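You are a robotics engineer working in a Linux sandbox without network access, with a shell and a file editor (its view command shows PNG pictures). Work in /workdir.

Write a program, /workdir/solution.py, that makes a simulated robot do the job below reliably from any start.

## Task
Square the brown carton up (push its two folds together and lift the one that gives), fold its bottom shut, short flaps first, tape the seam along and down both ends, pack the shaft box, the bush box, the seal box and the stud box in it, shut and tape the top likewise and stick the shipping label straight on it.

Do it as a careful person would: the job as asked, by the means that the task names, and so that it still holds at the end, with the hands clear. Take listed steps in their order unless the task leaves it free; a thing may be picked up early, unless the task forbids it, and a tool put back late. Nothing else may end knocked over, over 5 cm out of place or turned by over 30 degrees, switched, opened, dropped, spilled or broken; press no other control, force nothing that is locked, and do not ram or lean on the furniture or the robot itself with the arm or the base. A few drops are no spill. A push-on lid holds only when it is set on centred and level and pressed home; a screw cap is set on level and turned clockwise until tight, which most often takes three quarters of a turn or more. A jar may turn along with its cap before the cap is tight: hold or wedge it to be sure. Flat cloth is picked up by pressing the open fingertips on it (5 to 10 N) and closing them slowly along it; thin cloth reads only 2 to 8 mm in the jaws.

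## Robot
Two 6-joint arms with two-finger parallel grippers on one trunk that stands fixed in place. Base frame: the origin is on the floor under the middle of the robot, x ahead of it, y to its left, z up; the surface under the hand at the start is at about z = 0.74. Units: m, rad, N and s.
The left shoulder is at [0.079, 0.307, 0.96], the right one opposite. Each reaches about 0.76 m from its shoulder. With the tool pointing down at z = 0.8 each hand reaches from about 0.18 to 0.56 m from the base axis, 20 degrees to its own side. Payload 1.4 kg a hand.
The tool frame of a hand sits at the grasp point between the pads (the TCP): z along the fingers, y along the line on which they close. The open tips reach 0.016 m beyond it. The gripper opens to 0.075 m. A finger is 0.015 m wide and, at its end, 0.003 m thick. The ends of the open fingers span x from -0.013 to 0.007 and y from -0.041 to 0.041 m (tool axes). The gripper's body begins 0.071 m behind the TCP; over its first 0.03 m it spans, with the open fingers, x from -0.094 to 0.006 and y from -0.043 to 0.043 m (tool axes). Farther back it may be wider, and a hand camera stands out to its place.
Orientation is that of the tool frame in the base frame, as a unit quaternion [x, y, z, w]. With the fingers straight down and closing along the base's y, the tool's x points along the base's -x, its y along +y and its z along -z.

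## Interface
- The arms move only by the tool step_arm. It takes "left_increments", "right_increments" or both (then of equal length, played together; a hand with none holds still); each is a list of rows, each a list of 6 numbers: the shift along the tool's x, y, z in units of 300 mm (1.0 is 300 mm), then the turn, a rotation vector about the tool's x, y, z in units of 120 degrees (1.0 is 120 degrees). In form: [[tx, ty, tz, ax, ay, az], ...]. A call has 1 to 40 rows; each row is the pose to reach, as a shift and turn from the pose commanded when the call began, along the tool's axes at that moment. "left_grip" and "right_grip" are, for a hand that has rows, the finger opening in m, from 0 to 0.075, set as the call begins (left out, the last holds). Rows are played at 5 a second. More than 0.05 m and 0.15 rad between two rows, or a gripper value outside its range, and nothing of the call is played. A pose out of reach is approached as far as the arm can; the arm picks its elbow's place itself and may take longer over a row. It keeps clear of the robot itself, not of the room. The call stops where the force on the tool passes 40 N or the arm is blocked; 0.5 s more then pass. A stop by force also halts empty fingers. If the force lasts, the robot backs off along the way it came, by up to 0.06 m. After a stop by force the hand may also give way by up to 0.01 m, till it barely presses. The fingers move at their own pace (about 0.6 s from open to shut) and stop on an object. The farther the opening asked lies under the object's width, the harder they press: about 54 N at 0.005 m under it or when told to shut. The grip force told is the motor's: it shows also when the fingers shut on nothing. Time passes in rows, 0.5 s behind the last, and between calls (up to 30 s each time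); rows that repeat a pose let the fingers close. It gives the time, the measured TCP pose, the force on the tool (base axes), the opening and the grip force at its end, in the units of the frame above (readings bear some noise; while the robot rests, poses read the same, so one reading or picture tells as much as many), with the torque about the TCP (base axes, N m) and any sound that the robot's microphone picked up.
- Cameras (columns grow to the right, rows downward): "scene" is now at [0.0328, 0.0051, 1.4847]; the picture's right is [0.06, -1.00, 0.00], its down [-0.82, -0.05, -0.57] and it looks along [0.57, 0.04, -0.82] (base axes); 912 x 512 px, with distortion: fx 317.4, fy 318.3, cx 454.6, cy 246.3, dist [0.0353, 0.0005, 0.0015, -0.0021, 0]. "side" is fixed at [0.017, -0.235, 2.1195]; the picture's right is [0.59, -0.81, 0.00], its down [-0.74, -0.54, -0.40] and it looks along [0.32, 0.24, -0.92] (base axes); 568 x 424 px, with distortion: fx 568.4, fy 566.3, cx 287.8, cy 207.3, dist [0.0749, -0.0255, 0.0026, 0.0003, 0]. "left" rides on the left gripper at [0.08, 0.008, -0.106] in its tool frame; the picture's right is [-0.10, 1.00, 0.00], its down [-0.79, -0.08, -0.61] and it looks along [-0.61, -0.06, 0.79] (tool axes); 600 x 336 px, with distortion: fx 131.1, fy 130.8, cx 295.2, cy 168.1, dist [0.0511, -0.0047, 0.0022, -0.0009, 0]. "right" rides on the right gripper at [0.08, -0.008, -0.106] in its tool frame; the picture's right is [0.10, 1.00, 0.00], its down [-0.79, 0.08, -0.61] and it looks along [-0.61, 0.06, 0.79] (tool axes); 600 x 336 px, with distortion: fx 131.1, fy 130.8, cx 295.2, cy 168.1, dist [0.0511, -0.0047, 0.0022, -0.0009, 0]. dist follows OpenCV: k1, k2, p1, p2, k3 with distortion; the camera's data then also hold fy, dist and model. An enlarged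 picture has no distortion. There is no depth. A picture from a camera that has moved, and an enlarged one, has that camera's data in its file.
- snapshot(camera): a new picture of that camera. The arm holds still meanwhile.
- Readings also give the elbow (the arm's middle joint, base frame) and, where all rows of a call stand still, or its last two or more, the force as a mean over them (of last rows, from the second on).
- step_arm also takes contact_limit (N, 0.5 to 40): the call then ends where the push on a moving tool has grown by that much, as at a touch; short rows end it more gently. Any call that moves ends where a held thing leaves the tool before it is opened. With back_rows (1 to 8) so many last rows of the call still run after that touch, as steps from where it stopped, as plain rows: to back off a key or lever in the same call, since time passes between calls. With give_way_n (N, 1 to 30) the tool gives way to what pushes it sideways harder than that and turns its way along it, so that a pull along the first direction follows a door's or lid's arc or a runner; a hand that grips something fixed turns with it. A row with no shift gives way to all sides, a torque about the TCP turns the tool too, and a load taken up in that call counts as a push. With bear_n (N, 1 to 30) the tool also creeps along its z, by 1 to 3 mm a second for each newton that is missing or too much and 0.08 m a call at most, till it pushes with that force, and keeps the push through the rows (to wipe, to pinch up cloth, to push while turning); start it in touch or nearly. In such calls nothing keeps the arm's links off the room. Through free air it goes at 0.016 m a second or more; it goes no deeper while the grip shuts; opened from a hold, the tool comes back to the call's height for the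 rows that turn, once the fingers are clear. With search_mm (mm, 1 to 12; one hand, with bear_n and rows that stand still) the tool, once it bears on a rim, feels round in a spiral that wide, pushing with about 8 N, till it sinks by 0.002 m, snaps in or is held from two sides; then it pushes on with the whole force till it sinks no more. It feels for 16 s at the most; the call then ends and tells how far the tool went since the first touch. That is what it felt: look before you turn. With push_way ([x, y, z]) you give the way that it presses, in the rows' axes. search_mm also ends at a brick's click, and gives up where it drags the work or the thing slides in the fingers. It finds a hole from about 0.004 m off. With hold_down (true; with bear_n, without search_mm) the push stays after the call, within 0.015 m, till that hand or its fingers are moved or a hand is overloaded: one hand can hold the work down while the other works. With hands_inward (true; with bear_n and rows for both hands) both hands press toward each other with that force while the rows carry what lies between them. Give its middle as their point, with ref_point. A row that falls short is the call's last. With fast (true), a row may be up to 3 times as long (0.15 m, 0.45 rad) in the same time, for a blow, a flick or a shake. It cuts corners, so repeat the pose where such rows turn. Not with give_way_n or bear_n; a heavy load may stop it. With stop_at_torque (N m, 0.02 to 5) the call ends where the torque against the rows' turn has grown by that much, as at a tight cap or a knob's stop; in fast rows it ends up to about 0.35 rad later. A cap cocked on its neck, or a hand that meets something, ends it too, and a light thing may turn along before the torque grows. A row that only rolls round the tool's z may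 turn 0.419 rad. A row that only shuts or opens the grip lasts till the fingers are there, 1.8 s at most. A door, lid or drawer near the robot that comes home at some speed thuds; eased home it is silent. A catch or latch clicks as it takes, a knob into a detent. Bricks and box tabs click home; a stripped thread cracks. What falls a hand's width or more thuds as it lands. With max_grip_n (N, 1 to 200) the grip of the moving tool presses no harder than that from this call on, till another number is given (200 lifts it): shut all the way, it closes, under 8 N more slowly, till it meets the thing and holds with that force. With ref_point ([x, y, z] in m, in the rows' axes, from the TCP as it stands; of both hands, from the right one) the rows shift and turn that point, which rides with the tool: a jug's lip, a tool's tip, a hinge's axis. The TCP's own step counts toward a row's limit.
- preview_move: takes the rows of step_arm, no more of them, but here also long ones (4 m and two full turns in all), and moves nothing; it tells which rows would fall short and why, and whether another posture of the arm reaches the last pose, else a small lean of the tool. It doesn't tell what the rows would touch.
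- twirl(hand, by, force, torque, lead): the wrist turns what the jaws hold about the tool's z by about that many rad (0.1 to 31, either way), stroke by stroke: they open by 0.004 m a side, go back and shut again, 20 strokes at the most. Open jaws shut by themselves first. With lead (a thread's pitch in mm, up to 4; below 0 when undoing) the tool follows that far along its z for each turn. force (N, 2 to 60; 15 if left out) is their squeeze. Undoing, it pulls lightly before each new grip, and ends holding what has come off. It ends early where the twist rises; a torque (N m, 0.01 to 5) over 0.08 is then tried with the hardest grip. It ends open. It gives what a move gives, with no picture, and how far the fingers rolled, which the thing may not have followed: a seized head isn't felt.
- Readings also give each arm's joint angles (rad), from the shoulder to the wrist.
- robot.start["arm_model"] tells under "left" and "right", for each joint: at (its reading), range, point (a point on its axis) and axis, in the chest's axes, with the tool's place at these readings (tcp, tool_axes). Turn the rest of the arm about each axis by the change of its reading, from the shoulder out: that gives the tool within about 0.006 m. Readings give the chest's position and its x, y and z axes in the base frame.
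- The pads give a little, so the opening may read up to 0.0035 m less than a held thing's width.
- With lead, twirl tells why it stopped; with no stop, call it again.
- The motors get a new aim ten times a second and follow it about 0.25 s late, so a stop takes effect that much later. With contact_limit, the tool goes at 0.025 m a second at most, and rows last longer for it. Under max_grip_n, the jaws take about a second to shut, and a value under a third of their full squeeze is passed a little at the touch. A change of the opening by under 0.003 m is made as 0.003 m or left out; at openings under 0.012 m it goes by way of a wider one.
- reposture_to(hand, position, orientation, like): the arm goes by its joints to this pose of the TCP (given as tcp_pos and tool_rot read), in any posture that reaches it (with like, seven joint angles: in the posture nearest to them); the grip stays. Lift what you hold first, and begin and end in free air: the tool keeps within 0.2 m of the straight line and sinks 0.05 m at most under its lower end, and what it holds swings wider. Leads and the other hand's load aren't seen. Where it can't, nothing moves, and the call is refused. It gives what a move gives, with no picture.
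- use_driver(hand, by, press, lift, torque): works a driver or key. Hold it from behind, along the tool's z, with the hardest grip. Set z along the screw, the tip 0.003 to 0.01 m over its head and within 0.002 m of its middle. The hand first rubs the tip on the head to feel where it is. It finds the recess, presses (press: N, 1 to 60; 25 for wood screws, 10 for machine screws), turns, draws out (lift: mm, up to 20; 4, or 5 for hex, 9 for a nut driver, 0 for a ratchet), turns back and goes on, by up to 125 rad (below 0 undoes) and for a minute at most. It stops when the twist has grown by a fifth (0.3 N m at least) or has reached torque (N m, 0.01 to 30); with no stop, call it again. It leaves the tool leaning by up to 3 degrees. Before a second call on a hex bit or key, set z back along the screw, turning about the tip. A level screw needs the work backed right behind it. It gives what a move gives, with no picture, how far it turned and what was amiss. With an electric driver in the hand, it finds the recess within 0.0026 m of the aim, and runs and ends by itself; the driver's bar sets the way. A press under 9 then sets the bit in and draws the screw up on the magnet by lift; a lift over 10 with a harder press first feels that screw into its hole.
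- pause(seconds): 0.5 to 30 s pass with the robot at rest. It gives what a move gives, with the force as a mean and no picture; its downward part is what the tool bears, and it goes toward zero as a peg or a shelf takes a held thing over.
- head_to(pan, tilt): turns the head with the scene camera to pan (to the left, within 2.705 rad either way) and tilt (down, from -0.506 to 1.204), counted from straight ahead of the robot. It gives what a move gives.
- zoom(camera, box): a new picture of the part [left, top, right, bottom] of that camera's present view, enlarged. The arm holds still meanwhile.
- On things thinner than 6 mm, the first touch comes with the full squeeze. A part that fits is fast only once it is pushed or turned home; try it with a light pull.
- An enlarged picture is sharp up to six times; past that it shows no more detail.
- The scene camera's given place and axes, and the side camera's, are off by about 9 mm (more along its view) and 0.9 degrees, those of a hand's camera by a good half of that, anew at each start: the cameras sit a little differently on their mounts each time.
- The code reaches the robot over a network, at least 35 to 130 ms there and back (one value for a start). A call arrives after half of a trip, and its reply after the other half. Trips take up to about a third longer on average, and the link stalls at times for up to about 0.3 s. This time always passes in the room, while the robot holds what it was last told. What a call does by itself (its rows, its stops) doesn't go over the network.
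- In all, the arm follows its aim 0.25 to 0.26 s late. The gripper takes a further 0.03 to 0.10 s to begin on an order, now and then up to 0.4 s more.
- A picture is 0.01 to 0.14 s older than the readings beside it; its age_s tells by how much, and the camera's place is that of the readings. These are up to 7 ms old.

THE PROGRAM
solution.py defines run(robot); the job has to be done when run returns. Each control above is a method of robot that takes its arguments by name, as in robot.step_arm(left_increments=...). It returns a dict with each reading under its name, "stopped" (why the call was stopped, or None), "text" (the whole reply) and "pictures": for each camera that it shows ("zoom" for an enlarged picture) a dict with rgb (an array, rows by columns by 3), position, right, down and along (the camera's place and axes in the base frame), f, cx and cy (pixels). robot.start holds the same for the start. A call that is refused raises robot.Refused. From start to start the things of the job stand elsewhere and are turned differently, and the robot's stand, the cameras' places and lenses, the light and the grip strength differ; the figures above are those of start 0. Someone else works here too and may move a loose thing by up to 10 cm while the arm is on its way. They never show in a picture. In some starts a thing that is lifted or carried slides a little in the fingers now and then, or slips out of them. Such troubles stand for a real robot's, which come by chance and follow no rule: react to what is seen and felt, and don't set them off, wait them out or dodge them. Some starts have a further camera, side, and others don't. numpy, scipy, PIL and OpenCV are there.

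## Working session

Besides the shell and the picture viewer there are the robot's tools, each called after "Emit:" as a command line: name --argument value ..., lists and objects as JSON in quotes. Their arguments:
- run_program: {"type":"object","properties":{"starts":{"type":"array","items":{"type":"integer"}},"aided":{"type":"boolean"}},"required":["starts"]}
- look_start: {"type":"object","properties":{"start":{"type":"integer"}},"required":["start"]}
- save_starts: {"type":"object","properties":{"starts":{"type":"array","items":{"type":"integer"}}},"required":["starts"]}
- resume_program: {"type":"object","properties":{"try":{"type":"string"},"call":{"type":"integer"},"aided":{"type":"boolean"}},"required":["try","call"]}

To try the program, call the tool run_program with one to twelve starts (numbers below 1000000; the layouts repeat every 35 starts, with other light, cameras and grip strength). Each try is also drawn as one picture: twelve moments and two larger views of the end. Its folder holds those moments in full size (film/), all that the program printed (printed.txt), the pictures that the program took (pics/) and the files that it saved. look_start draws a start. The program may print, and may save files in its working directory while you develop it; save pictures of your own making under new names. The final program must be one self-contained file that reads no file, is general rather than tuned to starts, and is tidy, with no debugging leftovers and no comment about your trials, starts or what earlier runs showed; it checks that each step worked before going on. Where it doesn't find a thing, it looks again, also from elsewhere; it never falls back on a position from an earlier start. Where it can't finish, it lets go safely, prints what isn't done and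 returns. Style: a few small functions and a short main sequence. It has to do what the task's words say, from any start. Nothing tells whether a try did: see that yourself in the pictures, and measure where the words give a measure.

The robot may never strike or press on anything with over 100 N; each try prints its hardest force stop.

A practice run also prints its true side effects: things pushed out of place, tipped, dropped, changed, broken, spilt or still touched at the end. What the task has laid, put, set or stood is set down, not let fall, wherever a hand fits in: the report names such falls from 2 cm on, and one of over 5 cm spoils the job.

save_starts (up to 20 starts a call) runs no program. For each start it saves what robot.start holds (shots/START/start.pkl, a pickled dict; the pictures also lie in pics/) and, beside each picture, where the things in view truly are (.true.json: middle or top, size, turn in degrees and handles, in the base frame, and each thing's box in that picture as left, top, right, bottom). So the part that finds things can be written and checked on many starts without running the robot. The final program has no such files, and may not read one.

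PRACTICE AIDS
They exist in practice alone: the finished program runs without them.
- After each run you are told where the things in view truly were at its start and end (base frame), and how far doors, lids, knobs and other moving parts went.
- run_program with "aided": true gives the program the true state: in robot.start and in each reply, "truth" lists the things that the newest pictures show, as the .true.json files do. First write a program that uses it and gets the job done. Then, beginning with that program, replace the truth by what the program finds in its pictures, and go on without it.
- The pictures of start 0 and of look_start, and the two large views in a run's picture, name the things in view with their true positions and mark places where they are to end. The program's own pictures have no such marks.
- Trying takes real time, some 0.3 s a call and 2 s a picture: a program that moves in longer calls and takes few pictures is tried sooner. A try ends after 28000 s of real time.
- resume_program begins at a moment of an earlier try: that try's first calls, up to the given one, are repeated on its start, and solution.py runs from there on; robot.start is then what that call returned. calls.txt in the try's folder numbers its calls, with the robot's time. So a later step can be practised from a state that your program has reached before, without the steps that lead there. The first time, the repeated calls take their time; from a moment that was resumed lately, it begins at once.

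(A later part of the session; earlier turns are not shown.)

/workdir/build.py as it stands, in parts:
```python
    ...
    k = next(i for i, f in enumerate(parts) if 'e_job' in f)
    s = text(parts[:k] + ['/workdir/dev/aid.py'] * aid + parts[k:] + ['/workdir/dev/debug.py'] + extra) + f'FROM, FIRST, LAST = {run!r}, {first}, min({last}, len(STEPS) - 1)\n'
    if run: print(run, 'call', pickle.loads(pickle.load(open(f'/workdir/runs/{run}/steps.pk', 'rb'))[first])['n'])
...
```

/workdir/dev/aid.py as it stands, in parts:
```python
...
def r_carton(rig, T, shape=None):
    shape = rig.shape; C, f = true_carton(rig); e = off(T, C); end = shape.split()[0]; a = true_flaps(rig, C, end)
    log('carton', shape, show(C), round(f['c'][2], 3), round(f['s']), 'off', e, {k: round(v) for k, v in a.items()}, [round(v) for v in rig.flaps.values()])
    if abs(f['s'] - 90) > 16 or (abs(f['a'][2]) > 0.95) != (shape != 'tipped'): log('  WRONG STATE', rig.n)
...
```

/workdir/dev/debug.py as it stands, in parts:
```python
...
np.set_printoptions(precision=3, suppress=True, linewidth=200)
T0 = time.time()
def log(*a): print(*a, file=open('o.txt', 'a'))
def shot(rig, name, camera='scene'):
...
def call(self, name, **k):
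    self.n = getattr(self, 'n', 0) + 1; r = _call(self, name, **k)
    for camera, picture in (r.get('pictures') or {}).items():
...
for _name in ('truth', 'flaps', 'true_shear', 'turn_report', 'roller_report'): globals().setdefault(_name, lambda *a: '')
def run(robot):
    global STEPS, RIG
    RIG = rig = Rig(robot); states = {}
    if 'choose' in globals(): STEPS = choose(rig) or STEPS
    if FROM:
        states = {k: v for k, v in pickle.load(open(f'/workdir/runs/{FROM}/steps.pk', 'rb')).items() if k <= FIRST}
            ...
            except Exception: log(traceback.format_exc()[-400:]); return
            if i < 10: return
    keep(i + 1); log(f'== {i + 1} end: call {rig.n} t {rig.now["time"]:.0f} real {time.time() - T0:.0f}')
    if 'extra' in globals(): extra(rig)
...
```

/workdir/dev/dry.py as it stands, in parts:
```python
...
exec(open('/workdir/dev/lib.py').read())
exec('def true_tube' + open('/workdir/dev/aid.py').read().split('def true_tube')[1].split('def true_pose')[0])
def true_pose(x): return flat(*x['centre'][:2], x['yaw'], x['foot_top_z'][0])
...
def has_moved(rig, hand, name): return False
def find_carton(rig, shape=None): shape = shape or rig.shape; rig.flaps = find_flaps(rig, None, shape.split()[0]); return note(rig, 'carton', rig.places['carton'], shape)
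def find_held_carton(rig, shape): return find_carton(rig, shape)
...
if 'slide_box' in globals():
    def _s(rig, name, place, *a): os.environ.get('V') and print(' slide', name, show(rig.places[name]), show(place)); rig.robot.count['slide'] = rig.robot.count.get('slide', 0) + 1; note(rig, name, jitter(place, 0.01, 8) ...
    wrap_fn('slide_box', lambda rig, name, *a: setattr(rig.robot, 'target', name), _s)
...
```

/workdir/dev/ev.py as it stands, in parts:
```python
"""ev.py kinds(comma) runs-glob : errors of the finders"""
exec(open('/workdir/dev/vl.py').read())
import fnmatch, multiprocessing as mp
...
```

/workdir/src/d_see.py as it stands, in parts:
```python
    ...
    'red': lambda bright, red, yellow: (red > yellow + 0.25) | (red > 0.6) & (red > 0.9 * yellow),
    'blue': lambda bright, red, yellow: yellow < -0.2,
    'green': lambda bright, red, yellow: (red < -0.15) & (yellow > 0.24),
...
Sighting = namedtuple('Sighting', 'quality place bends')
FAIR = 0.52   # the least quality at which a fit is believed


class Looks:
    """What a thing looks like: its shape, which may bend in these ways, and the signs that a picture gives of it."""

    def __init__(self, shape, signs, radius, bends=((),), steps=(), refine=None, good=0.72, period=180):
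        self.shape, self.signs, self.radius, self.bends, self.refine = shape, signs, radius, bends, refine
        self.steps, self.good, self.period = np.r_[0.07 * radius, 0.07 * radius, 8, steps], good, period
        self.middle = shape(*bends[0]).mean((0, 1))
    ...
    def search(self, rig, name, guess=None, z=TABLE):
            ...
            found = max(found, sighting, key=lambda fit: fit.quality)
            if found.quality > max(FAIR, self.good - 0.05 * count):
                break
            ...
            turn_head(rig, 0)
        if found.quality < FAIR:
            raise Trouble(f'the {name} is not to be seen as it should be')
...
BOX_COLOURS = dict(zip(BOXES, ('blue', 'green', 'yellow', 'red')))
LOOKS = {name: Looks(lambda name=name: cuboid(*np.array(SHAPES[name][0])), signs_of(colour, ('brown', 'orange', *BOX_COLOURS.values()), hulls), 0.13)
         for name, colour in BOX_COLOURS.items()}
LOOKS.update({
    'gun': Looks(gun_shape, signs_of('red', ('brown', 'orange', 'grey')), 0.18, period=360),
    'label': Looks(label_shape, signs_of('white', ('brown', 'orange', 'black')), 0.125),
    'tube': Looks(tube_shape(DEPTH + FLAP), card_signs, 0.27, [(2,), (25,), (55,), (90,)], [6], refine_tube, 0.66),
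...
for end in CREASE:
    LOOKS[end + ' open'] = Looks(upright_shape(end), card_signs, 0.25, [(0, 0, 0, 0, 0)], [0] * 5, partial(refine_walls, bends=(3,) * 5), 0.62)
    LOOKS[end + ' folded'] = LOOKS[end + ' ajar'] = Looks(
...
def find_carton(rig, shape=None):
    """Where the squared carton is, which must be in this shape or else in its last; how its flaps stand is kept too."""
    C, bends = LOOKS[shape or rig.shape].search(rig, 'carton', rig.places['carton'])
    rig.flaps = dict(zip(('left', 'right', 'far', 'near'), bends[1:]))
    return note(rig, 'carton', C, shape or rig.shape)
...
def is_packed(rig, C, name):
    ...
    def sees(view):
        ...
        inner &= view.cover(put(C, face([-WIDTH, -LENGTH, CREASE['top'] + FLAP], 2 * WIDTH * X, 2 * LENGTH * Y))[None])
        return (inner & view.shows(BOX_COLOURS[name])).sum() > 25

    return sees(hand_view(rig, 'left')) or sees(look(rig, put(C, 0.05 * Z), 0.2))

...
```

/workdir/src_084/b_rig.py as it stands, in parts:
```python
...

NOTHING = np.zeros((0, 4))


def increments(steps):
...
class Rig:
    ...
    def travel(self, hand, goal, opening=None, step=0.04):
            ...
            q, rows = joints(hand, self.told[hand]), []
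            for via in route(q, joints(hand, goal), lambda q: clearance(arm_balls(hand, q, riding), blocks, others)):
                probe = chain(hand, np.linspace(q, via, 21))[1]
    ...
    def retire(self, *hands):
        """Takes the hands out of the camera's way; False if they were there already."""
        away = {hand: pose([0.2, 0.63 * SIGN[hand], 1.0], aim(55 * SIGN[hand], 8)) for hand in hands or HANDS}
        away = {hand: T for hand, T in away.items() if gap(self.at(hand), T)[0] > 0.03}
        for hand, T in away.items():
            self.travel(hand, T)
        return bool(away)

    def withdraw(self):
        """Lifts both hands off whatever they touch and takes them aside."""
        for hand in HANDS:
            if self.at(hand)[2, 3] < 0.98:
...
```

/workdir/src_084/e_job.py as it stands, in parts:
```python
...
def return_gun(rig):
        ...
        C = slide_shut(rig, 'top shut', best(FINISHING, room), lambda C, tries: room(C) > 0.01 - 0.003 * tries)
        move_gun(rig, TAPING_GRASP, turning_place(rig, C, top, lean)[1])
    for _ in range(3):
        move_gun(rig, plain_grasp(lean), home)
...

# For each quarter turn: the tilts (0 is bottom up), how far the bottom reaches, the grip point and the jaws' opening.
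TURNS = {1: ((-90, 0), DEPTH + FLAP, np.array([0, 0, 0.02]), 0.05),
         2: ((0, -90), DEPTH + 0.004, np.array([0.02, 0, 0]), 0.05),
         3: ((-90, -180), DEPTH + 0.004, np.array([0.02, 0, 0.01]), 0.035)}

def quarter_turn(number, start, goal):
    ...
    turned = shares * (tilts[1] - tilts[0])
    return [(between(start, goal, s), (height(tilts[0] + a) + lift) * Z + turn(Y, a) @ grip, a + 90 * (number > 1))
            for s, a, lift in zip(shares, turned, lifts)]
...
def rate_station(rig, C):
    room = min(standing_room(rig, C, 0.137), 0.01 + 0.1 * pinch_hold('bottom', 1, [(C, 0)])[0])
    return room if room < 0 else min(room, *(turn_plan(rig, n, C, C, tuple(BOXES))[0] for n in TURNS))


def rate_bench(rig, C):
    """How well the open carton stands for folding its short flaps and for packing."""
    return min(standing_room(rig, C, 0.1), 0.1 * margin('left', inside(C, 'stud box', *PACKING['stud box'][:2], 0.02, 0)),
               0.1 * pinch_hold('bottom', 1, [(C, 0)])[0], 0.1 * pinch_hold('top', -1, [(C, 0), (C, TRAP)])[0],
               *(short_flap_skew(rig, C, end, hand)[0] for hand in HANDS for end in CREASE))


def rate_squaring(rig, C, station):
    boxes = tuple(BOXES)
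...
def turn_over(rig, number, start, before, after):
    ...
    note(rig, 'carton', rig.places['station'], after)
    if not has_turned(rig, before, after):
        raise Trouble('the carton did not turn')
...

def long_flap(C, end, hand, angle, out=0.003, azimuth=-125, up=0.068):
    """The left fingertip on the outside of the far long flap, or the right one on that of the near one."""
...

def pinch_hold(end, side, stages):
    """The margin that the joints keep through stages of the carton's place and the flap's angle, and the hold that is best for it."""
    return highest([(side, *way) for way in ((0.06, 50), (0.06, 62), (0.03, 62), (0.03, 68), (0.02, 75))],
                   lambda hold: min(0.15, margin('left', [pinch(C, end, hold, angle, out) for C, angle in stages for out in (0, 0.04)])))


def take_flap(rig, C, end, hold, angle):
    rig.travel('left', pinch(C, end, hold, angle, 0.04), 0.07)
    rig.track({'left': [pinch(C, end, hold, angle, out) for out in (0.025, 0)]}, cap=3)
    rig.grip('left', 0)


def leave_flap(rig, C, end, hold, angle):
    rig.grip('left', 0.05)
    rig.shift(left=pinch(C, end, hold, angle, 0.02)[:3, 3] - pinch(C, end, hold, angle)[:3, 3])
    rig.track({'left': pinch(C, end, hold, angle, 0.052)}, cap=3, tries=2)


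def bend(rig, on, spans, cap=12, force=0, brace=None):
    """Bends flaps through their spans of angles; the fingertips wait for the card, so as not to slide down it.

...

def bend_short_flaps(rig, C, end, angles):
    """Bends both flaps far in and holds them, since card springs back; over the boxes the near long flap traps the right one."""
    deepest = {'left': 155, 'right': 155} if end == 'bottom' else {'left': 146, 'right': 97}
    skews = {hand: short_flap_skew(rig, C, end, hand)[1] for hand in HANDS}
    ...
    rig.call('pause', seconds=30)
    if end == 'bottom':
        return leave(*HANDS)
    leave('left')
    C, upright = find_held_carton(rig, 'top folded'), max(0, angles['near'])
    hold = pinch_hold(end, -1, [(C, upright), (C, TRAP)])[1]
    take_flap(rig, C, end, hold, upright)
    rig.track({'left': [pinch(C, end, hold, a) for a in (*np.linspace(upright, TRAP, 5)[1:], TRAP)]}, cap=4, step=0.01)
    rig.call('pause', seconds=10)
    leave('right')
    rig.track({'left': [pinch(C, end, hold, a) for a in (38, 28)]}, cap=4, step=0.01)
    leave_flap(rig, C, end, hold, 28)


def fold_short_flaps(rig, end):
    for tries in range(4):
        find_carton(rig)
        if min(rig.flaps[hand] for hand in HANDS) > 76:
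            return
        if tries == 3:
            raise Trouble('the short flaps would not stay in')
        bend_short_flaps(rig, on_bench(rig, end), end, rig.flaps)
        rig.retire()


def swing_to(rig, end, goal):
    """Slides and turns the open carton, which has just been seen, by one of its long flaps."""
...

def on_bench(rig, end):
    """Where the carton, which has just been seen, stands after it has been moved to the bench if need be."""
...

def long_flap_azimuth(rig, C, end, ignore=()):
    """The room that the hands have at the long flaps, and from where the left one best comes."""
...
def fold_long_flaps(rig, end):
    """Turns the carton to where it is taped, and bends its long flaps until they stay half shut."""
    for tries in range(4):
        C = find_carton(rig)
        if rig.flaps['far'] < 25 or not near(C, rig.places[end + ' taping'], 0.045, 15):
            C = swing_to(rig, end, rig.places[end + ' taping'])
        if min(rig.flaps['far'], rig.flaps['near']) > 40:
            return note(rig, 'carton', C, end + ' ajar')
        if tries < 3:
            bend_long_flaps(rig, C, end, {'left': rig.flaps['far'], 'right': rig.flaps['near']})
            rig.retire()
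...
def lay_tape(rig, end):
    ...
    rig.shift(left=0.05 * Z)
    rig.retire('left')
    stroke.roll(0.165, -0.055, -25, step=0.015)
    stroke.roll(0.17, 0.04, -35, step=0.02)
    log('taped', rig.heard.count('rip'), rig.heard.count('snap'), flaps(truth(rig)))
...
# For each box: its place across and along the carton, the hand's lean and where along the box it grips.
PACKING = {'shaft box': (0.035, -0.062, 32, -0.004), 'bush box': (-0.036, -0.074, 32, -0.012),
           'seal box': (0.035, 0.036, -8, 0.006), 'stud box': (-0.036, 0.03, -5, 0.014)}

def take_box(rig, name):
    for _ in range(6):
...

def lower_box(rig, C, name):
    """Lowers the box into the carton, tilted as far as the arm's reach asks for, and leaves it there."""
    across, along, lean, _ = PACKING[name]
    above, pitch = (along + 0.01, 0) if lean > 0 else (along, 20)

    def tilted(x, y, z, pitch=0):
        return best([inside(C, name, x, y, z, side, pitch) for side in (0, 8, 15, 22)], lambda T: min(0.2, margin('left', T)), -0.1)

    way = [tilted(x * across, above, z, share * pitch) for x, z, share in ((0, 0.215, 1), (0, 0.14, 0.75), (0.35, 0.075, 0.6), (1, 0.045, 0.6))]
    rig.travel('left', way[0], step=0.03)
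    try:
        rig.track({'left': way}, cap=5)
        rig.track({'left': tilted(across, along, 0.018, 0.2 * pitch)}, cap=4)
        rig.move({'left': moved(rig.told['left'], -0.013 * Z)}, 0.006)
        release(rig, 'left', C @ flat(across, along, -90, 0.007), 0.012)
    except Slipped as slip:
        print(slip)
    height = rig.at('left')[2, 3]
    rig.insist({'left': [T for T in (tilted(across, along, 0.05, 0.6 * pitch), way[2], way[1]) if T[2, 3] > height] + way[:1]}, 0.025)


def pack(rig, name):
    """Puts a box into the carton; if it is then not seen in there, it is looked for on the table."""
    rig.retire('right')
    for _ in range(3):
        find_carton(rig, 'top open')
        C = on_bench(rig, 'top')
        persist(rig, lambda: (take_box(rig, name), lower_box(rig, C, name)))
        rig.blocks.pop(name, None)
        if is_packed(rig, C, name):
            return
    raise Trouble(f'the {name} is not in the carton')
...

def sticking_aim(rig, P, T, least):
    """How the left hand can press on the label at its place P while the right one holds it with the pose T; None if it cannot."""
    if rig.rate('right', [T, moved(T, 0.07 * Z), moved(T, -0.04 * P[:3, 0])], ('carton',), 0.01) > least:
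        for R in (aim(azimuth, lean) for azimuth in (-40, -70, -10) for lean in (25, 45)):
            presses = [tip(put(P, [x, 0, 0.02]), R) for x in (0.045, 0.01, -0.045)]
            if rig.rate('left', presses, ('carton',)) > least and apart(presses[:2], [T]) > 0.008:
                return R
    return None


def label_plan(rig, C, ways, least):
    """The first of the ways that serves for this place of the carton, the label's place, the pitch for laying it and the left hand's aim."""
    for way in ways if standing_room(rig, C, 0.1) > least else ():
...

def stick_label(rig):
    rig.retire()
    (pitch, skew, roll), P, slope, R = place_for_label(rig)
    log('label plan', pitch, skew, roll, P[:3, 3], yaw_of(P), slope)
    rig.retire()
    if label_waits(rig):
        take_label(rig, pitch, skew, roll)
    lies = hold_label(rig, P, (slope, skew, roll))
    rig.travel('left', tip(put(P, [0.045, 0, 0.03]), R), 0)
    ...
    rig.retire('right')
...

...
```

```bash
cd /workdir && cat > /tmp/e1.py <<'EOF'
exec(open('/workdir/dev/ed.py').read())
# 1 shear
sub(J, """# For each quarter turn: the tilts (0 is bottom up), how far the bottom reaches, the grip point and the jaws' opening.
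TURNS = {1:""", """# For each quarter turn: the tilts (0 is bottom up), how far the bottom reaches, the grip point and the jaws' opening.
# Number 0 only carries the carton, bottom up.
TURNS = {0: ((0, 0), DEPTH + FLAP, np.array([0.02, 0, 0]), 0.05),
         1:""")
sub(J, "a + 90 * (number > 1))", "a + 90 * (number != 1))")
sub(J, "    if not has_turned(rig, before, after):", "    if number and not has_turned(rig, before, after):")
sub(J, """    return room if room < 0 else min(room, *(turn_plan(rig, n, C, C, tuple(BOXES))[0] for n in TURNS))""",
"""    return room if room < 0 else min(room, short_flap_room(rig, C, 'bottom') + 0.004, *(turn_plan(rig, n, C, C, tuple(BOXES))[0] for n in (1, 2, 3)))""")
cut(J, "def rate_bench(rig, C):", "def rate_squaring", '''def rate_bench(rig, C):
    """How well the open carton stands for packing and for folding its short top flaps."""
    return min(standing_room(rig, C, 0.1), 0.1 * margin('left', inside(C, 'stud box', *PACKING['stud box'][:2], 0.02, 0)),
               0.1 * pinch_hold('top', -1, [(C, 0), (C, TRAP)])[0], short_flap_room(rig, C, 'top'))


''')
sub(J, "def long_flap(C, end, hand, angle", '''def short_flap_room(rig, C, end):
    return min(short_flap_skew(rig, C, end, hand)[0] for hand in HANDS)


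def long_flap(C, end, hand, angle''')
cut(J, "def fold_short_flaps(rig, end):", "def swing_to", '''def fold_short_flaps(rig, end):
    for tries in range(4):
        find_carton(rig)
        if rig.flaps['left'] > 76 and rig.flaps['right'] > 89 - 4 * max(tries, 1):
            return
        if tries < 3:
            bend_short_flaps(rig, end)
    raise Trouble('the short flaps would not stay in')


''')
cut(J, "def on_bench(rig, end):", "def long_flap_azimuth", '''def on_bench(rig):
    """Where the upright carton, which has just been seen, stands after it has been moved to the bench if need be."""
    return rig.places['carton'] if rate_bench(rig, rig.places['carton']) > 0.003 else swing_to(rig, 'top', rig.places['bench'])


def on_station(rig):
    """Where the carton, just seen bottom up, stands after it has been squared at the station if need be.

    It shears at a touch while its flaps are up, so it is carried between both hands, which squares it too."""
    station = rig.places['station']
    for _ in range(3):
        C = rig.places['carton']
        if abs(rig.skew) < 4.5 and (near(C, station, 0.015, 4) or short_flap_room(rig, C, 'bottom') > 0):
            break
        if min(rig.flaps[hand] for hand in HANDS) > 60:
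            return swing_to(rig, 'bottom', station)
        turn_over(rig, 0, C, rig.shape, rig.shape)
        find_carton(rig)
    return rig.places['carton']


''')
sub(J, "def bend_short_flaps(rig, C, end, angles):", "def bend_short_flaps(rig, end):")
sub(J, "    deepest = {'left': 155, 'right': 155} if", "    C, angles = on_station(rig) if end == 'bottom' else on_bench(rig), rig.flaps\n    deepest = {'left': 155, 'right': 155} if")
cut(J, """    if end == 'bottom':
        return leave(*HANDS)""", "def fold_short_flaps", '''    if end == 'bottom':
        leave(*HANDS)
    else:
        leave('left')
        trap_short_flap(rig, max(0, angles['near']), lambda: leave('right'))
    rig.retire()


def trap_short_flap(rig, upright, make_room):
    """Bends the near long flap over the short one that the right hand holds down, and keeps it there till that hand has made room."""
    C = find_held_carton(rig, 'top folded')
    hold = pinch_hold('top', -1, [(C, upright), (C, TRAP)])[1]
    take_flap(rig, C, 'top', hold, upright)
    rig.track({'left': [pinch(C, 'top', hold, a) for a in (*np.linspace(upright, TRAP, 5)[1:], TRAP)]}, cap=4, step=0.01)
    rig.call('pause', seconds=10)
    make_room()
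    rig.track({'left': [pinch(C, 'top', hold, a) for a in (38, 28)]}, cap=4, step=0.01)
    leave_flap(rig, C, 'top', hold, 28)


''')
sub(J, "        C = on_bench(rig, 'top')\n", "        C = on_bench(rig)\n")
sub(S, "    rig.flaps = dict(zip(('left', 'right', 'far', 'near'), bends[1:]))", "    rig.skew, rig.flaps = bends[0], dict(zip(('left', 'right', 'far', 'near'), bends[1:]))")
sub(S, "or else in its last; how its flaps stand is kept too.", "or else in its last; its skew and how its flaps stand are kept too.")
sub(S, "    LOOKS[end + ' open'] = Looks(upright_shape(end), card_signs, 0.25, [(0, 0, 0, 0, 0)], [0] * 5, partial(refine_walls, bends=(3,) * 5), 0.62)",
       "    LOOKS[end + ' open'] = Looks(upright_shape(end), card_signs, 0.25, [(skew, 0, 0, 0, 0) for skew in ((0, -14, 14) if end == 'bottom' else (0,))],\n                                 [0] * 5, partial(refine_walls, bends=(3,) * 5), 0.62)")
# 2 boxes
sub(S, "FAIR = 0.52   # the least quality at which a fit is believed\n", "")
sub(S, '''    """What a thing looks like: its shape, which may bend in these ways, and the signs that a picture gives of it."""
''', '''    """What a thing looks like: its shape, which may bend in these ways, and the signs that a picture gives of it.

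    A good fit is believed at once, a fair one only if more looks give no better."""
''')
sub(S, "refine=None, good=0.72, period=180):", "refine=None, good=0.72, fair=0.52, period=180):")
sub(S, "self.steps, self.good, self.period = np.r_[0.07 * radius, 0.07 * radius, 8, steps], good, period", "self.steps, self.good, self.fair, self.period = np.r_[0.07 * radius, 0.07 * radius, 8, steps], good, fair, period")
sub(S, "max(FAIR, self.good", "max(self.fair, self.good")
sub(S, "if found.quality < FAIR:", "if found.quality < self.fair:")
sub(S, "hulls), 0.13)\n", "hulls), 0.13, fair=0.62)\n")
# 3 packed
sub(S, "    'blue': lambda", "    'reddish': lambda bright, red, yellow: (red > yellow + 0.05) & (red > 0.15),\n    'blue': lambda")
sub(S, "        return (inner & view.shows(BOX_COLOURS[name])).sum() > 25\n\n", "        return (inner & view.shows(colour)).sum() > least\n\n    colour, least = ('reddish', 60) if name == 'stud box' else (BOX_COLOURS[name], 25)\n")
# 4 packing
cut(J, "PACKING = {", "def take_box", """PACKING = {'shaft box': (0.036, -0.064, 32, -0.004), 'bush box': (-0.036, -0.074, 32, -0.012),
           'seal box': (0.035, 0.03, -8, 0.012), 'stud box': (-0.036, 0.024, -5, 0.02)}


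""")
cut(J, "def lower_box(rig, C, name):", "def pack(rig", '''def lower_box(rig, C, name):
    """Lowers the box into the carton, tilted as far as the arm's reach asks for, and leaves it there.

    If a finger comes down on the box beside it, it goes down once more, nearer to the wall."""
    across, along, lean, _ = PACKING[name]
    above, below, pitch = (along + 0.01, along, 0) if lean > 0 else (along, along + 0.01, 20)
    over = 0.087 - box_grasp(name, 0, 0)[2, 3]

    def tilted(x, y, z, pitch=0):
        return best([inside(C, name, x, y, z, side, pitch) for side in (0, 8, 15, 22)], lambda T: min(0.2, margin('left', T)), -0.1)

    way = [tilted(x * across, above, z, share * pitch) for x, z, share in ((0, 0.215, 1), (0, 0.14, 0.75), (0.35, over + 0.024, 0.6))]
    rig.travel('left', way[0], step=0.03)
    try:
        rig.track({'left': way}, cap=5)
        for x in (across, 1.2 * across):
            rig.track({'left': [tilted(x, above, z, 0.6 * pitch) for z in (over, 0.036)]}, cap=5, tries=2)
            low = tilted(x, below, 0.016, 0.1 * pitch)
            rig.track({'left': low}, cap=4)
            rig.move({'left': moved(rig.told['left'], -0.011 * Z)}, 0.006)
            log('lowered', name, x, rig.at('left')[2, 3] - low[2, 3] + 0.009)
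            if rig.at('left')[2, 3] < low[2, 3] + 0.009:
                break
        release(rig, 'left', C @ flat(across, along, -90, 0.007), 0.012)
    except Slipped as slip:
        print(slip)
    height = rig.at('left')[2, 3]
    rig.insist({'left': [T for T in (tilted(across, along, 0.05, 0.6 * pitch), way[2], way[1]) if T[2, 3] > height] + way[:1]}, 0.025)


''')
# 5 pinch
cut(J, "def pinch_hold(end, side, stages):", "def leave_flap", '''def pinch_hold(end, side, stages):
    """The margin that the joints can keep through stages of the carton's place and the flap's angle, and the hold to take.

    A hand that leans much may meet the flap's edge with its body, so that is the last choice."""
    holds = [(side, *way) for way in ((0.06, 50), (0.02, 50), (0.06, 62), (0.02, 56), (0.02, 62), (0.03, 68), (0.02, 75))]
    margins = {hold: min(0.15, margin('left', [pinch(C, end, hold, angle, out) for C, angle in stages for out in (0, 0.04)])) for hold in holds}
    return max(margins.values()), max(holds, key=lambda hold: min(margins[hold], 0.15 if hold[2] < 65 else 0.05))


def take_flap(rig, C, end, hold, angle):
    rig.travel('left', pinch(C, end, hold, angle, 0.04), 0.07)
    rig.track({'left': [pinch(C, end, hold, angle, out) for out in (0.025, 0)]}, cap=3)
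    if rig.grip('left', 0) > 0.012:
        log('REGRIP', hold, rig.opening('left'))
        rig.grip('left', 0.06)
        rig.track({'left': pinch(C, end, hold, angle, 0.007)}, cap=3, tries=2)
        rig.grip('left', 0)


''')
sub(J, '''    """Turns the carton to where it is taped, and bends its long flaps until they stay half shut."""
    for tries in range(4):
        C = find_carton(rig)
''', '''    """Turns the carton to where it is taped, and bends its long flaps until they stay half shut.

    If neither of them has given, a short flap has risen between them and is bent in again."""
    for tries in range(4):
        C = find_carton(rig)
        if tries in (1, 2) and max(rig.flaps['far'], rig.flaps['near']) < 30:
            bend_short_flaps(rig, end)
            C = find_carton(rig)
''')
# 7 gun
sub(J, """        move_gun(rig, TAPING_GRASP, turning_place(rig, C, top, lean)[1])
""", """        rig.retire('left')
        move_gun(rig, TAPING_GRASP, turning_place(rig, C, top, lean)[1])
""")
sub(B, "clearance(arm_balls(hand, q, riding), blocks, others)):", "clearance(arm_balls(hand, q, riding), blocks, others + [0, 0, 0, extra])):")
sub(B, """        for hand, T in away.items():
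            self.travel(hand, T)
        return bool(away)""", """        try:
            for hand in away:
                self.travel(hand, away[hand])
        except Trouble:
            for hand in [*away, *(set(HANDS) - set(away) - set(self.holds))][::-1]:
                self.travel(hand, aside(hand))
        return bool(away)""")
sub(B, """        away = {hand: pose([0.2, 0.63 * SIGN[hand], 1.0], aim(55 * SIGN[hand], 8)) for hand in hands or HANDS}
        away = {hand: T for hand, T in away.items() if gap(self.at(hand), T)[0] > 0.03}
        try:
            for hand in away:
                self.travel(hand, away[hand])
        except Trouble:
            for hand in [*away, *(set(HANDS) - set(away) - set(self.holds))][::-1]:
                self.travel(hand, aside(hand))
""", """        away = [hand for hand in hands or HANDS if gap(self.at(hand), ASIDE[hand])[0] > 0.03]
        try:
            for hand in away:
                self.travel(hand, ASIDE[hand])
        except Trouble:
            for hand in away[::-1]:
                self.travel(hand, ASIDE[hand])
""")
sub(B, '"""Takes the hands out of the camera\'s way; False if they were there already."""', '"""Takes the hands out of the camera\'s way, in whichever order they get by each other; False if they were there already."""')
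sub(B, "NOTHING = np.zeros((0, 4))\n", "NOTHING = np.zeros((0, 4))\nASIDE = {hand: pose([0.2, 0.63 * SIGN[hand], 1.0], aim(55 * SIGN[hand], 8)) for hand in HANDS}\n")
EOF
python3 /tmp/e1.py && cat dev/cases.py dev/vl.py dev/lib.py && grep -n "label" runs/083_start78/o.txt | tail -30
```

```text
import pickle, sys, glob
from PIL import Image
def cases(run):
    out = []
    with open(f'/workdir/runs/{run}/cases.pk', 'rb') as f:
        while True:
            try: out.append(pickle.load(f))
            except EOFError: return out
if __name__ == '__main__':
    files = []
    for a in sys.argv[1:]:
        run, calls = a.split(':')
        for c in cases(run):
            if str(c[1]) in calls.split(',') or c[0] in calls.split(','):
                fn = f'/tmp/c_{run}_{c[1]}.png'; Image.fromarray(c[2]['rgb']).save(fn); files.append(fn)
    print(' '.join(files))
import sys; sys.path.insert(0,'/workdir/dev')
exec(open('/workdir/dev/lib.py').read())
exec('def true_tube' + open('/workdir/dev/aid.py').read().split('def true_tube')[1].split('def need')[0])
from cases import cases
import os, time
class Replay(Rig):
    """gives a stored picture for any look"""
    def __init__(s):
        s.blocks={}; s.places={}; s.holds={}; s.load={h:NOTHING for h in HANDS}; s.mount=np.eye(4); s.grey=np.zeros(3); s.now={}; s.head=(0,1.05); s.missed={}
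    def use(s,c):
        s.c=c; s.hands=c[4]
        for h in HANDS: s.now[h+'_opening']=c[4][h][1]
        s.load['right']=balls_of('gun',np.linalg.inv(TAPING_GRASP)) if 0.018<c[4]['right'][1]<0.026 else NOTHING
    def at(s,h): return s.hands[h][0]
    def call(s,name,**k): return {'pictures':{'scene':s.c[2],'zoom':s.c[2]}}
    def retire(s,*a): raise Trouble('retire')
def draw(view,rgb,faces,col=(255,0,0),seen=True):
    P=edge_pieces(faces); ok=in_sight(view,P,faces) if seen else np.ones(len(P),bool); im=np.ascontiguousarray(rgb).copy()
    for a,b in view.pixels(P[ok]): cv2.line(im,tuple(np.int32(a*16)),tuple(np.int32(b*16)),col,1,cv2.LINE_AA,4)
    return im
def sheet(ims,cols,scale,fn='/workdir/v/a.png'):
    ims=[cv2.resize(i,None,fx=scale,fy=scale,interpolation=cv2.INTER_AREA) for i in ims]; h=max(i.shape[0] for i in ims); w=max(i.shape[1] for i in ims)
    S=np.zeros((h*-(-len(ims)//cols),w*cols,3),np.uint8)
    for k,i in enumerate(ims): S[k//cols*h:k//cols*h+i.shape[0],k%cols*w:k%cols*w+i.shape[1]]=i
    Image.fromarray(S).save(fn)
def text(im,s): return cv2.putText(np.ascontiguousarray(im),s,(5,28),0,0.9,(255,255,0),2)
RUNS=[d.split('/')[3] for d in sorted(glob.glob('/workdir/runs/*/cases.pk')) if int(d.split('/')[3][:3])>=76]
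def keep_match(*a): global LAST; LAST=a; return ''
log=lambda *a: None
def true_pose(x): return flat(*x['centre'][:2], x['yaw'])
def grey_of(pic):
    v=View(pic); L=np.log(cv2.GaussianBlur(np.float32(pic['rgb']),(0,0),1.1)+2); T=np.dstack([0*L[...,0],-np.diff(L)])
    return np.median(T[v.cover(face([0.05,-0.15,0.89],0.08*X,0.3*Y)[None])],0)
def truth_of(c):
    """(looks name, true pose) of a case"""
    n,t=c[0],c[3]
    if n in BOXES: return n,true_pose(t[n])
    if n=='gun': return n,true_pose(t['red tape gun'])
    if n=='feeder': x=t['shipping label']; return 'label',flat(*x['centre'][:2],x['yaw']+90,0.815)
    if n in ('flat','lying','shear','tipped') or n.split()[0] in CREASE:
        f=true_tube(t); C=flat(*f['c'][:2],np.degrees(np.arctan2(-f['l'][0],f['l'][1])))
        if n.split()[0] in CREASE: return n if 'shut' in n else n.split()[0],C
        return 'tipped' if n=='tipped' else 'tube',C@pose([0,0.087*np.cos(np.radians(f['s'])),0])
    return None,None
def keep_plate(*a): global PL; PL=a
def ground_error(pic,A,B):
    """how far points seen through mount A land from where mount B has them"""
    a,b=View(pic,A),View(pic,B); P=np.array([[.45,0,.74],[.45,0,.93],[.6,.45,.77],[.3,.4,.77],[.45,-.3,.77],[.35,-.5,.81]])
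    d=((P-b.eye[:3,3])@b.eye[:3,:3])@a.eye[:3,:3].T; Q=a.eye[:3,3]+d*((P[:,2]-a.eye[2,3])/d[:,2])[:,None]; return (Q-P)[:,:2]*1000
def calibrated(run):
    cs=cases(run); s=int(run[9:]); rig=Replay(); c=[c for c in cs if c[0]=='head 0 1.05'][0]; rig.wide=c[2]; balance(rig)
    rig.use(c)
    rig.views=[head_view(rig,[c for c in cs if c[0]=='head 0 1.2'][0][2]),head_view(rig,c[2])]; calibrate(rig,rig.views); return rig,cs
class Robot0:
    def __init__(s,st): s.start=st
import glob, json, pickle, sys
import numpy as np
from PIL import Image
for f in sorted(glob.glob('/workdir/src/*.py')):
    if 'e_job' in f and 'survey' not in globals(): survey=None
    exec(open(f).read())
np.set_printoptions(precision=3, suppress=True, linewidth=200)
log=print
def pic(f):
    c=json.load(open(f[:-4]+'.json')); c['rgb']=np.array(Image.open(f).convert('RGB')); return c
class Fake(Rig):
    def __init__(s):
        s.blocks={}; s.places={}; s.load={h:np.zeros((0,4)) for h in HANDS}; s.now={'left_opening':0.075,'right_opening':0.075}
7:   match [ 0.413 -0.359  0.   ] 0.91 1.0 label @12
8:label (0.415 -0.360 0) off [-1.7  0.9  0.   0. ]
496:== 18 sticking the label on: call 810 t 1238 cpu 116 real 5148
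499:label plan 45 0 -90 [0.449 0.005 0.847] -27.078744630762973 30
500:   match [ 0.413 -0.359  0.   ] 0.9 1.0 label @812
501:   match [ 0.413 -0.359  0.   ] 0.9 1.0 label @813
502:label (0.415 -0.360 0) off [-1.7  0.9  0.   0. ]
504:   match [  0.44    0.007 -28.579] 0.99 0.51 label @837
506:   match [  0.445   0.005 -25.579] 1.0 0.49 label @845
515:label plan 45 0 -90 [0.448 0.005 0.847] -26.569034945931357 30
516:   match [ 0.437 -0.35   0.   ] 0.94 1.0 label @860
517:   match [ 0.437 -0.35   0.   ] 0.94 1.0 label @861
518:label (0.448 0.006 -26) off [ -10.7 -356.3    0.    26. ]
519:  VISION BAD label 861
521:   match [  0.445   0.005 -25.069] 0.99 0.54 label @883
538:label plan 40 0 -90 [0.45  0.015 0.847] -17.197466403862528 30
539:   match [ 0.437 -0.348  0.5  ] 0.95 1.0 label @932
540:   match [ 0.437 -0.348  0.5  ] 0.96 1.0 label @933
541:label (0.451 0.017 -17) off [ -13.7 -365.2    0.    17.5]
542:  VISION BAD label 933
544:   match [  0.447   0.015 -16.197] 0.99 0.63 label @955
547:== 19 checking the label: call 969 t 1609 cpu 262 real 6808
548:   match [  0.447   0.015 -16.697] 0.97 1.0 label @970
```

```bash
cd /workdir && cat > /tmp/l1.py <<'EOF'
exec(open('/workdir/dev/vl.py').read().replace(".split('def need')[0]", ".split('def true_pose')[0]"))
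cs = cases('083_start78'); ims=[]
for c in cs:
    if c[0]=='fit label' and c[1] in (812,860):
        rig=Replay(); rig.use(c); rig.mount, rig.grey = c[6]
        v=head_view(rig,c[2]); v.eye[2,3]+=TABLE-0.815
        s=LOOKS['label'].signs(v); f=placed(label_shape,c[5][0])
        ins=v.cover(f); print(c[1], v.shows('white')[ins].mean(), (s[ins]>0).mean(), (s[ins]<0).mean(), v.hidden[ins].mean(), np.median(v.tones[ins],0))
        ims+=[draw(v,c[2]['rgb'],f,seen=False), np.uint8(np.dstack([s<0,s>0,v.hidden])*255)]
sheet(ims,2,0.6)
# white shares in all label fits
import glob
for run in sorted(d.split('/')[3] for d in glob.glob('/workdir/runs/083*/cases.pk')):
    out=[]
    for c in cases(run):
        if c[0]=='fit label':
            rig=Replay(); rig.use(c); rig.mount, rig.grey = c[6]; v=head_view(rig,c[2]); onfeeder=c[5][0][1]<-0.2; v.eye[2,3]+=TABLE-(0.815 if onfeeder else 0.847)
            ins=v.cover(placed(label_shape,c[5][0])); s=LOOKS['label'].signs(v)
            out.append(f"{c[1]}{'F' if onfeeder else 'C'} q{c[5][1]:.2f} w{(v.shows('white')&ins).sum()/(ins&~v.hidden).sum():.2f} s{(s[ins]>0).sum()/(ins&~v.hidden).sum():.2f}")
    print(run,*out,sep=' | ')
EOF
python3 /tmp/l1.py
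```

```text
812 0.9261127222292271 0.9917286596898247 7.565250283696885e-05 0.0 [0.679 0.027 0.049]
860 0.0727975434138077 0.0727975434138077 0.0004764930114358323 0.0 [-0.435 -0.04  -0.015]
083_start63 | 12F q0.91 w0.90 s1.00
083_start67 | 12F q0.88 w0.93 s1.00 | 868F q0.90 w0.94 s1.00 | 869F q0.90 w0.94 s1.00 | 893C q0.79 w0.92 s0.90 | 901C q0.77 w0.91 s0.89 | 913C q1.00 w0.96 s1.00
083_start71 | 12F q0.90 w0.87 s0.99 | 825F q0.91 w0.88 s1.00 | 826F q0.91 w0.88 s1.00 | 850C q0.89 w0.92 s0.96 | 858C q0.86 w0.91 s0.96 | 870C q0.97 w0.87 s0.98
083_start72 | 12F q0.90 w0.90 s1.00 | 1571F q0.90 w0.90 s1.00
083_start73 | 12F q0.91 w0.93 s1.00 | 805F q0.91 w0.93 s1.00 | 806F q0.91 w0.93 s1.00 | 828C q0.89 w0.99 s0.98 | 840C q0.98 w0.97 s0.99
083_start78 | 12F q0.91 w0.93 s0.99 | 812F q0.90 w0.93 s0.99 | 813F q0.90 w0.93 s0.99 | 837C q0.99 w1.90 s0.99 | 845C q1.00 w1.98 s0.99 | 860F q0.94 w0.07 s0.07 | 861F q0.94 w0.07 s0.07 | 883C q0.99 w1.77 s0.99 | 932F q0.95 w0.07 s0.07 | 933F q0.96 w0.07 s0.07 | 955C q0.99 w1.39 s0.99 | 970C q0.97 w0.94 s0.98
083_start80 | 12F q0.91 w0.91 s1.00
083_start84 | 12F q0.95 w0.92 s1.00
083_start86 | 12F q0.91 w0.92 s1.00 | 747F q0.91 w0.92 s0.99 | 748F q0.91 w0.92 s0.99 | 770C q0.89 w1.01 s0.97 | 778C q0.87 w1.00 s0.97 | 790C q0.98 w0.95 s0.99
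083_start87 | 12F q0.90 w0.93 s1.00
083_start90 | 12F q0.90 w0.91 s1.00 | 961F q0.90 w0.92 s1.00 | 962F q0.91 w0.92 s1.00 | 984C q0.87 w1.00 s0.97 | 992C q0.85 w0.99 s0.96 | 1004C q0.99 w0.93 s0.99
083_start93 | 12F q0.91 w0.94 s1.00
```

View /workdir/v/a.png

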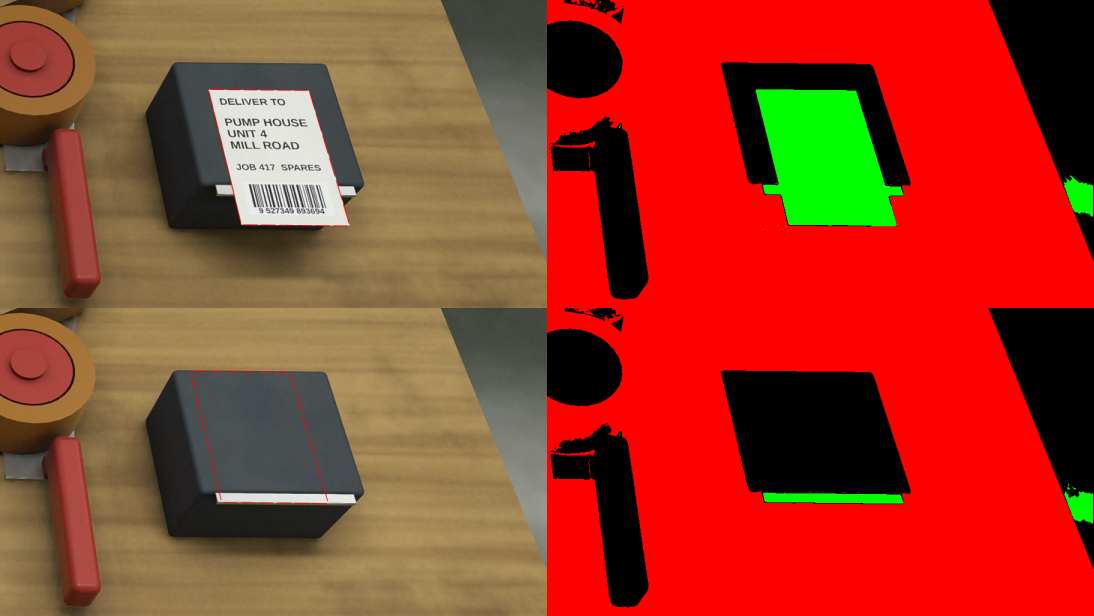

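```bash
cd /workdir && cat > /tmp/e2.py <<'EOF'
exec(open('/workdir/dev/ed.py').read())
sub(S, "signs_of('white', ('brown', 'orange', 'black'))", "signs_of('white', ('brown', 'orange', 'black', 'grey'))")
cut(J, "def sticking_aim(rig, P, T, least):", "def label_plan", '''def sticking_aim(rig, P, T, least):
    """How the left hand can press on the label at its place P while the right one holds it with the pose T; None if it cannot."""
    holding = [T, moved(T, -0.05 * P[:3, 0])]
    if rig.rate('right', holding + [moved(T, 0.07 * Z)], ('carton',), 0.01) > least:
        for R in (aim(azimuth, lean) for azimuth in (-40, -70, -10) for lean in (25, 45)):
            presses = [tip(put(P, [x, 0, 0.02]), R) for x in (0.045, 0.01, -0.045)]
            if rig.rate('left', presses, ('carton',)) > least and apart(presses[:2], holding) > 0.01 + least:
                return R
    return None


''')
cut(J, "def stick_label(rig):", "STEPS = (", '''def stick_label(rig):
    """The right hand lays the label on the carton and lets go once the left one has pressed its far half on."""
    rig.retire()
    (pitch, skew, roll), P, slope, R = place_for_label(rig)
    log('label plan', pitch, skew, roll, P[:3, 3], yaw_of(P), slope)
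    rig.retire()
    if label_waits(rig):
        take_label(rig, pitch, skew, roll)
    lies = hold_label(rig, P, (slope, skew, roll))
    rig.travel('left', tip(put(P, [0.045, 0, 0.03]), R), 0)
    press_label(rig, lies, R, (0.045, 0.025, 0.008))
    rig.grip('right', 0.012)
    rig.move({'right': moved(rig.told['right'], 0.004 * Z - 0.04 * P[:3, 0])}, 0.008)
    rig.shift(left=0.05 * Z, right=0.05 * Z - 0.01 * P[:3, 0])
    rig.places.update(label=P, pressing=pose(R=R))


def check_label(rig):
    """Where the label lies, which must be straight on the carton."""
    rig.retire()
    lies = find_laid_label(rig, rig.places['label'])
    if lies is None or not near(lies, rig.places['label'], 0.03, 8):
        raise Trouble('the label does not sit straight on the carton')
    return lies


def smooth_label(rig):
    lies, R = check_label(rig), rig.places['pressing'][:3, :3]
    rig.travel('left', tip(put(lies, [0.006, 0, 0.03]), R), 0)
    press_label(rig, lies, R, (0.006, -0.012, -0.03, -0.047))
    rig.shift(left=0.05 * Z)
    check_label(rig)


''')
sub(J, "    ('checking the label', check_label),", "    ('pressing the label down', smooth_label),")
D='/workdir/dev/debug.py'
sub(D, "            if i < 10: return\n", "            if i < 10 or time.time() - T0 > 5000: return\n")
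sub(D, "    self.n = getattr(self, 'n', 0) + 1; r =", "    if time.time() - T0 > CAP: raise SystemExit\n    self.n = getattr(self, 'n', 0) + 1; r =")
sub(D, "T0 = time.time()\n", "T0, CAP = time.time(), 6600\n")
sub(D, "def run(robot):\n    global", "def run(robot):\n    try: run_(robot)\n    except SystemExit: log('TIME CAP')\ndef run_(robot):\n    global")
D='/workdir/dev/dry.py'
sub(D, "shape = shape or rig.shape; rig.flaps =", "shape = shape or rig.shape; rig.skew = 0; rig.flaps =")
sub(D, "    def _s(rig, name", "    def _s(rig, name")
A='/workdir/dev/aid.py'
sub(A, "[round(v) for v in rig.flaps.values()])", "[round(v) for v in rig.flaps.values()], 'skew', round(rig.skew, 1))")
EOF
python3 /tmp/e2.py && python3 /tmp/l1.py | head -3; (python3 dev/dry.py 1 19 $(seq 0 2 34) > /tmp/dryA.txt 2>&1 &) ; (python3 dev/dry.py 1 19 $(seq 1 2 33) > /tmp/dryB.txt 2>&1 &) ; sleep 240; cat /tmp/dryA.txt /tmp/dryB.txt
```

```text
812 0.9261127222292271 0.9917286596898247 0.008195687807338294 0.0 [0.679 0.027 0.049]
860 0.0727975434138077 0.0727975434138077 0.9272024565861923 0.0 [-0.435 -0.04  -0.015]
083_start63 | 12F q0.91 w0.90 s1.00
label plan 20 -15 -90 30 | 0 t 1119 cpu 47 {'gun': 6, 'drag': 5, 'stud': 2, 'seal': 2, 'swin': 2, 'slid': 1, 'shaf': 1, 'bush': 1} (0.40,0.18,11) (0.42,0.12,15) (0.42,0.12,15) (0.45,-0.06,60)  arms 0.002 insist<leave
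label plan 20 0 90 40 | 2 t 1102 cpu 41 {'gun': 6, 'bush': 2, 'seal': 2, 'drag': 3, 'slid': 1, 'stud': 2, 'swin': 2, 'shaf': 2} (0.42,0.15,11) (0.45,0.00,0) (0.45,0.00,0) (0.45,-0.06,60)  
label plan 10 0 90 40 | 4 t 1052 cpu 37 {'gun': 6, 'shaf': 2, 'bush': 2, 'stud': 2, 'seal': 2, 'swin': 2, 'drag': 2} (0.36,0.14,14) (0.45,0.00,0) (0.45,0.00,0) (0.42,-0.09,53)  
label plan 25 30 90 30 | 6 t 1108 cpu 41 {'gun': 6, 'drag': 4, 'shaf': 2, 'bush': 2, 'seal': 2, 'swin': 2, 'slid': 1, 'stud': 1} (0.39,0.17,14) (0.48,0.03,4) (0.48,0.03,4) (0.42,-0.09,53)  l body -0.016 slide<slide_box
label plan 40 0 90 40 | 8 t 1114 cpu 42 {'gun': 6, 'drag': 5, 'stud': 2, 'seal': 2, 'swin': 2, 'shaf': 2, 'bush': 1} (0.39,0.18,17) (0.45,0.09,13) (0.45,0.09,13) (0.45,-0.06,60)  arms 0.002 insist<leave
label plan 10 -15 90 30 | 1 t 1101 cpu 46 {'gun': 6, 'stud': 2, 'drag': 3, 'seal': 2, 'slid': 1, 'bush': 2, 'swin': 2, 'shaf': 1} (0.43,0.07,11) (0.45,0.00,0) (0.45,0.00,0) (0.48,-0.03,67)  l shaft box -0.006 slide<slide_box
label plan 15 15 90 30 | 3 t 1092 cpu 49 {'gun': 6, 'drag': 3, 'stud': 2, 'seal': 2, 'swin': 2, 'slid': 2, 'shaf': 1, 'bush': 1} (0.43,0.15,11) (0.45,0.00,0) (0.45,0.00,0) (0.45,-0.06,60)  
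label plan 10 0 90 40 | 5 t 1118 cpu 43 {'gun': 6, 'drag': 3, 'bush': 4, 'stud': 2, 'slid': 1, 'shaf': 2, 'swin': 2, 'seal': 2} (0.42,0.15,11) (0.48,0.06,8) (0.48,0.06,8) (0.45,-0.06,60)  
left in the way [('stud box', np.float64(-0.020417543007977587))]
left in the way [('stud box', np.float64(-0.020417543007977587))]
label plan 15 0 90 30 | 7 t 1072 cpu 45 {'gun': 6, 'bush': 2, 'drag': 3, 'slid': 3, 'swin': 2, 'shaf': 1, 'seal': 1, 'stud': 1} (0.46,0.12,5) (0.45,0.00,0) (0.45,0.00,0) (0.45,-0.06,60)  
label plan 10 30 90 30 | 9 t 1067 cpu 50 {'gun': 6, 'drag': 3, 'shaf': 2, 'stud': 2, 'slid': 1, 'swin': 2, 'bush': 1, 'seal': 1} (0.38,0.09,2) (0.45,0.00,0) (0.45,0.00,0) (0.42,-0.09,53)  
```

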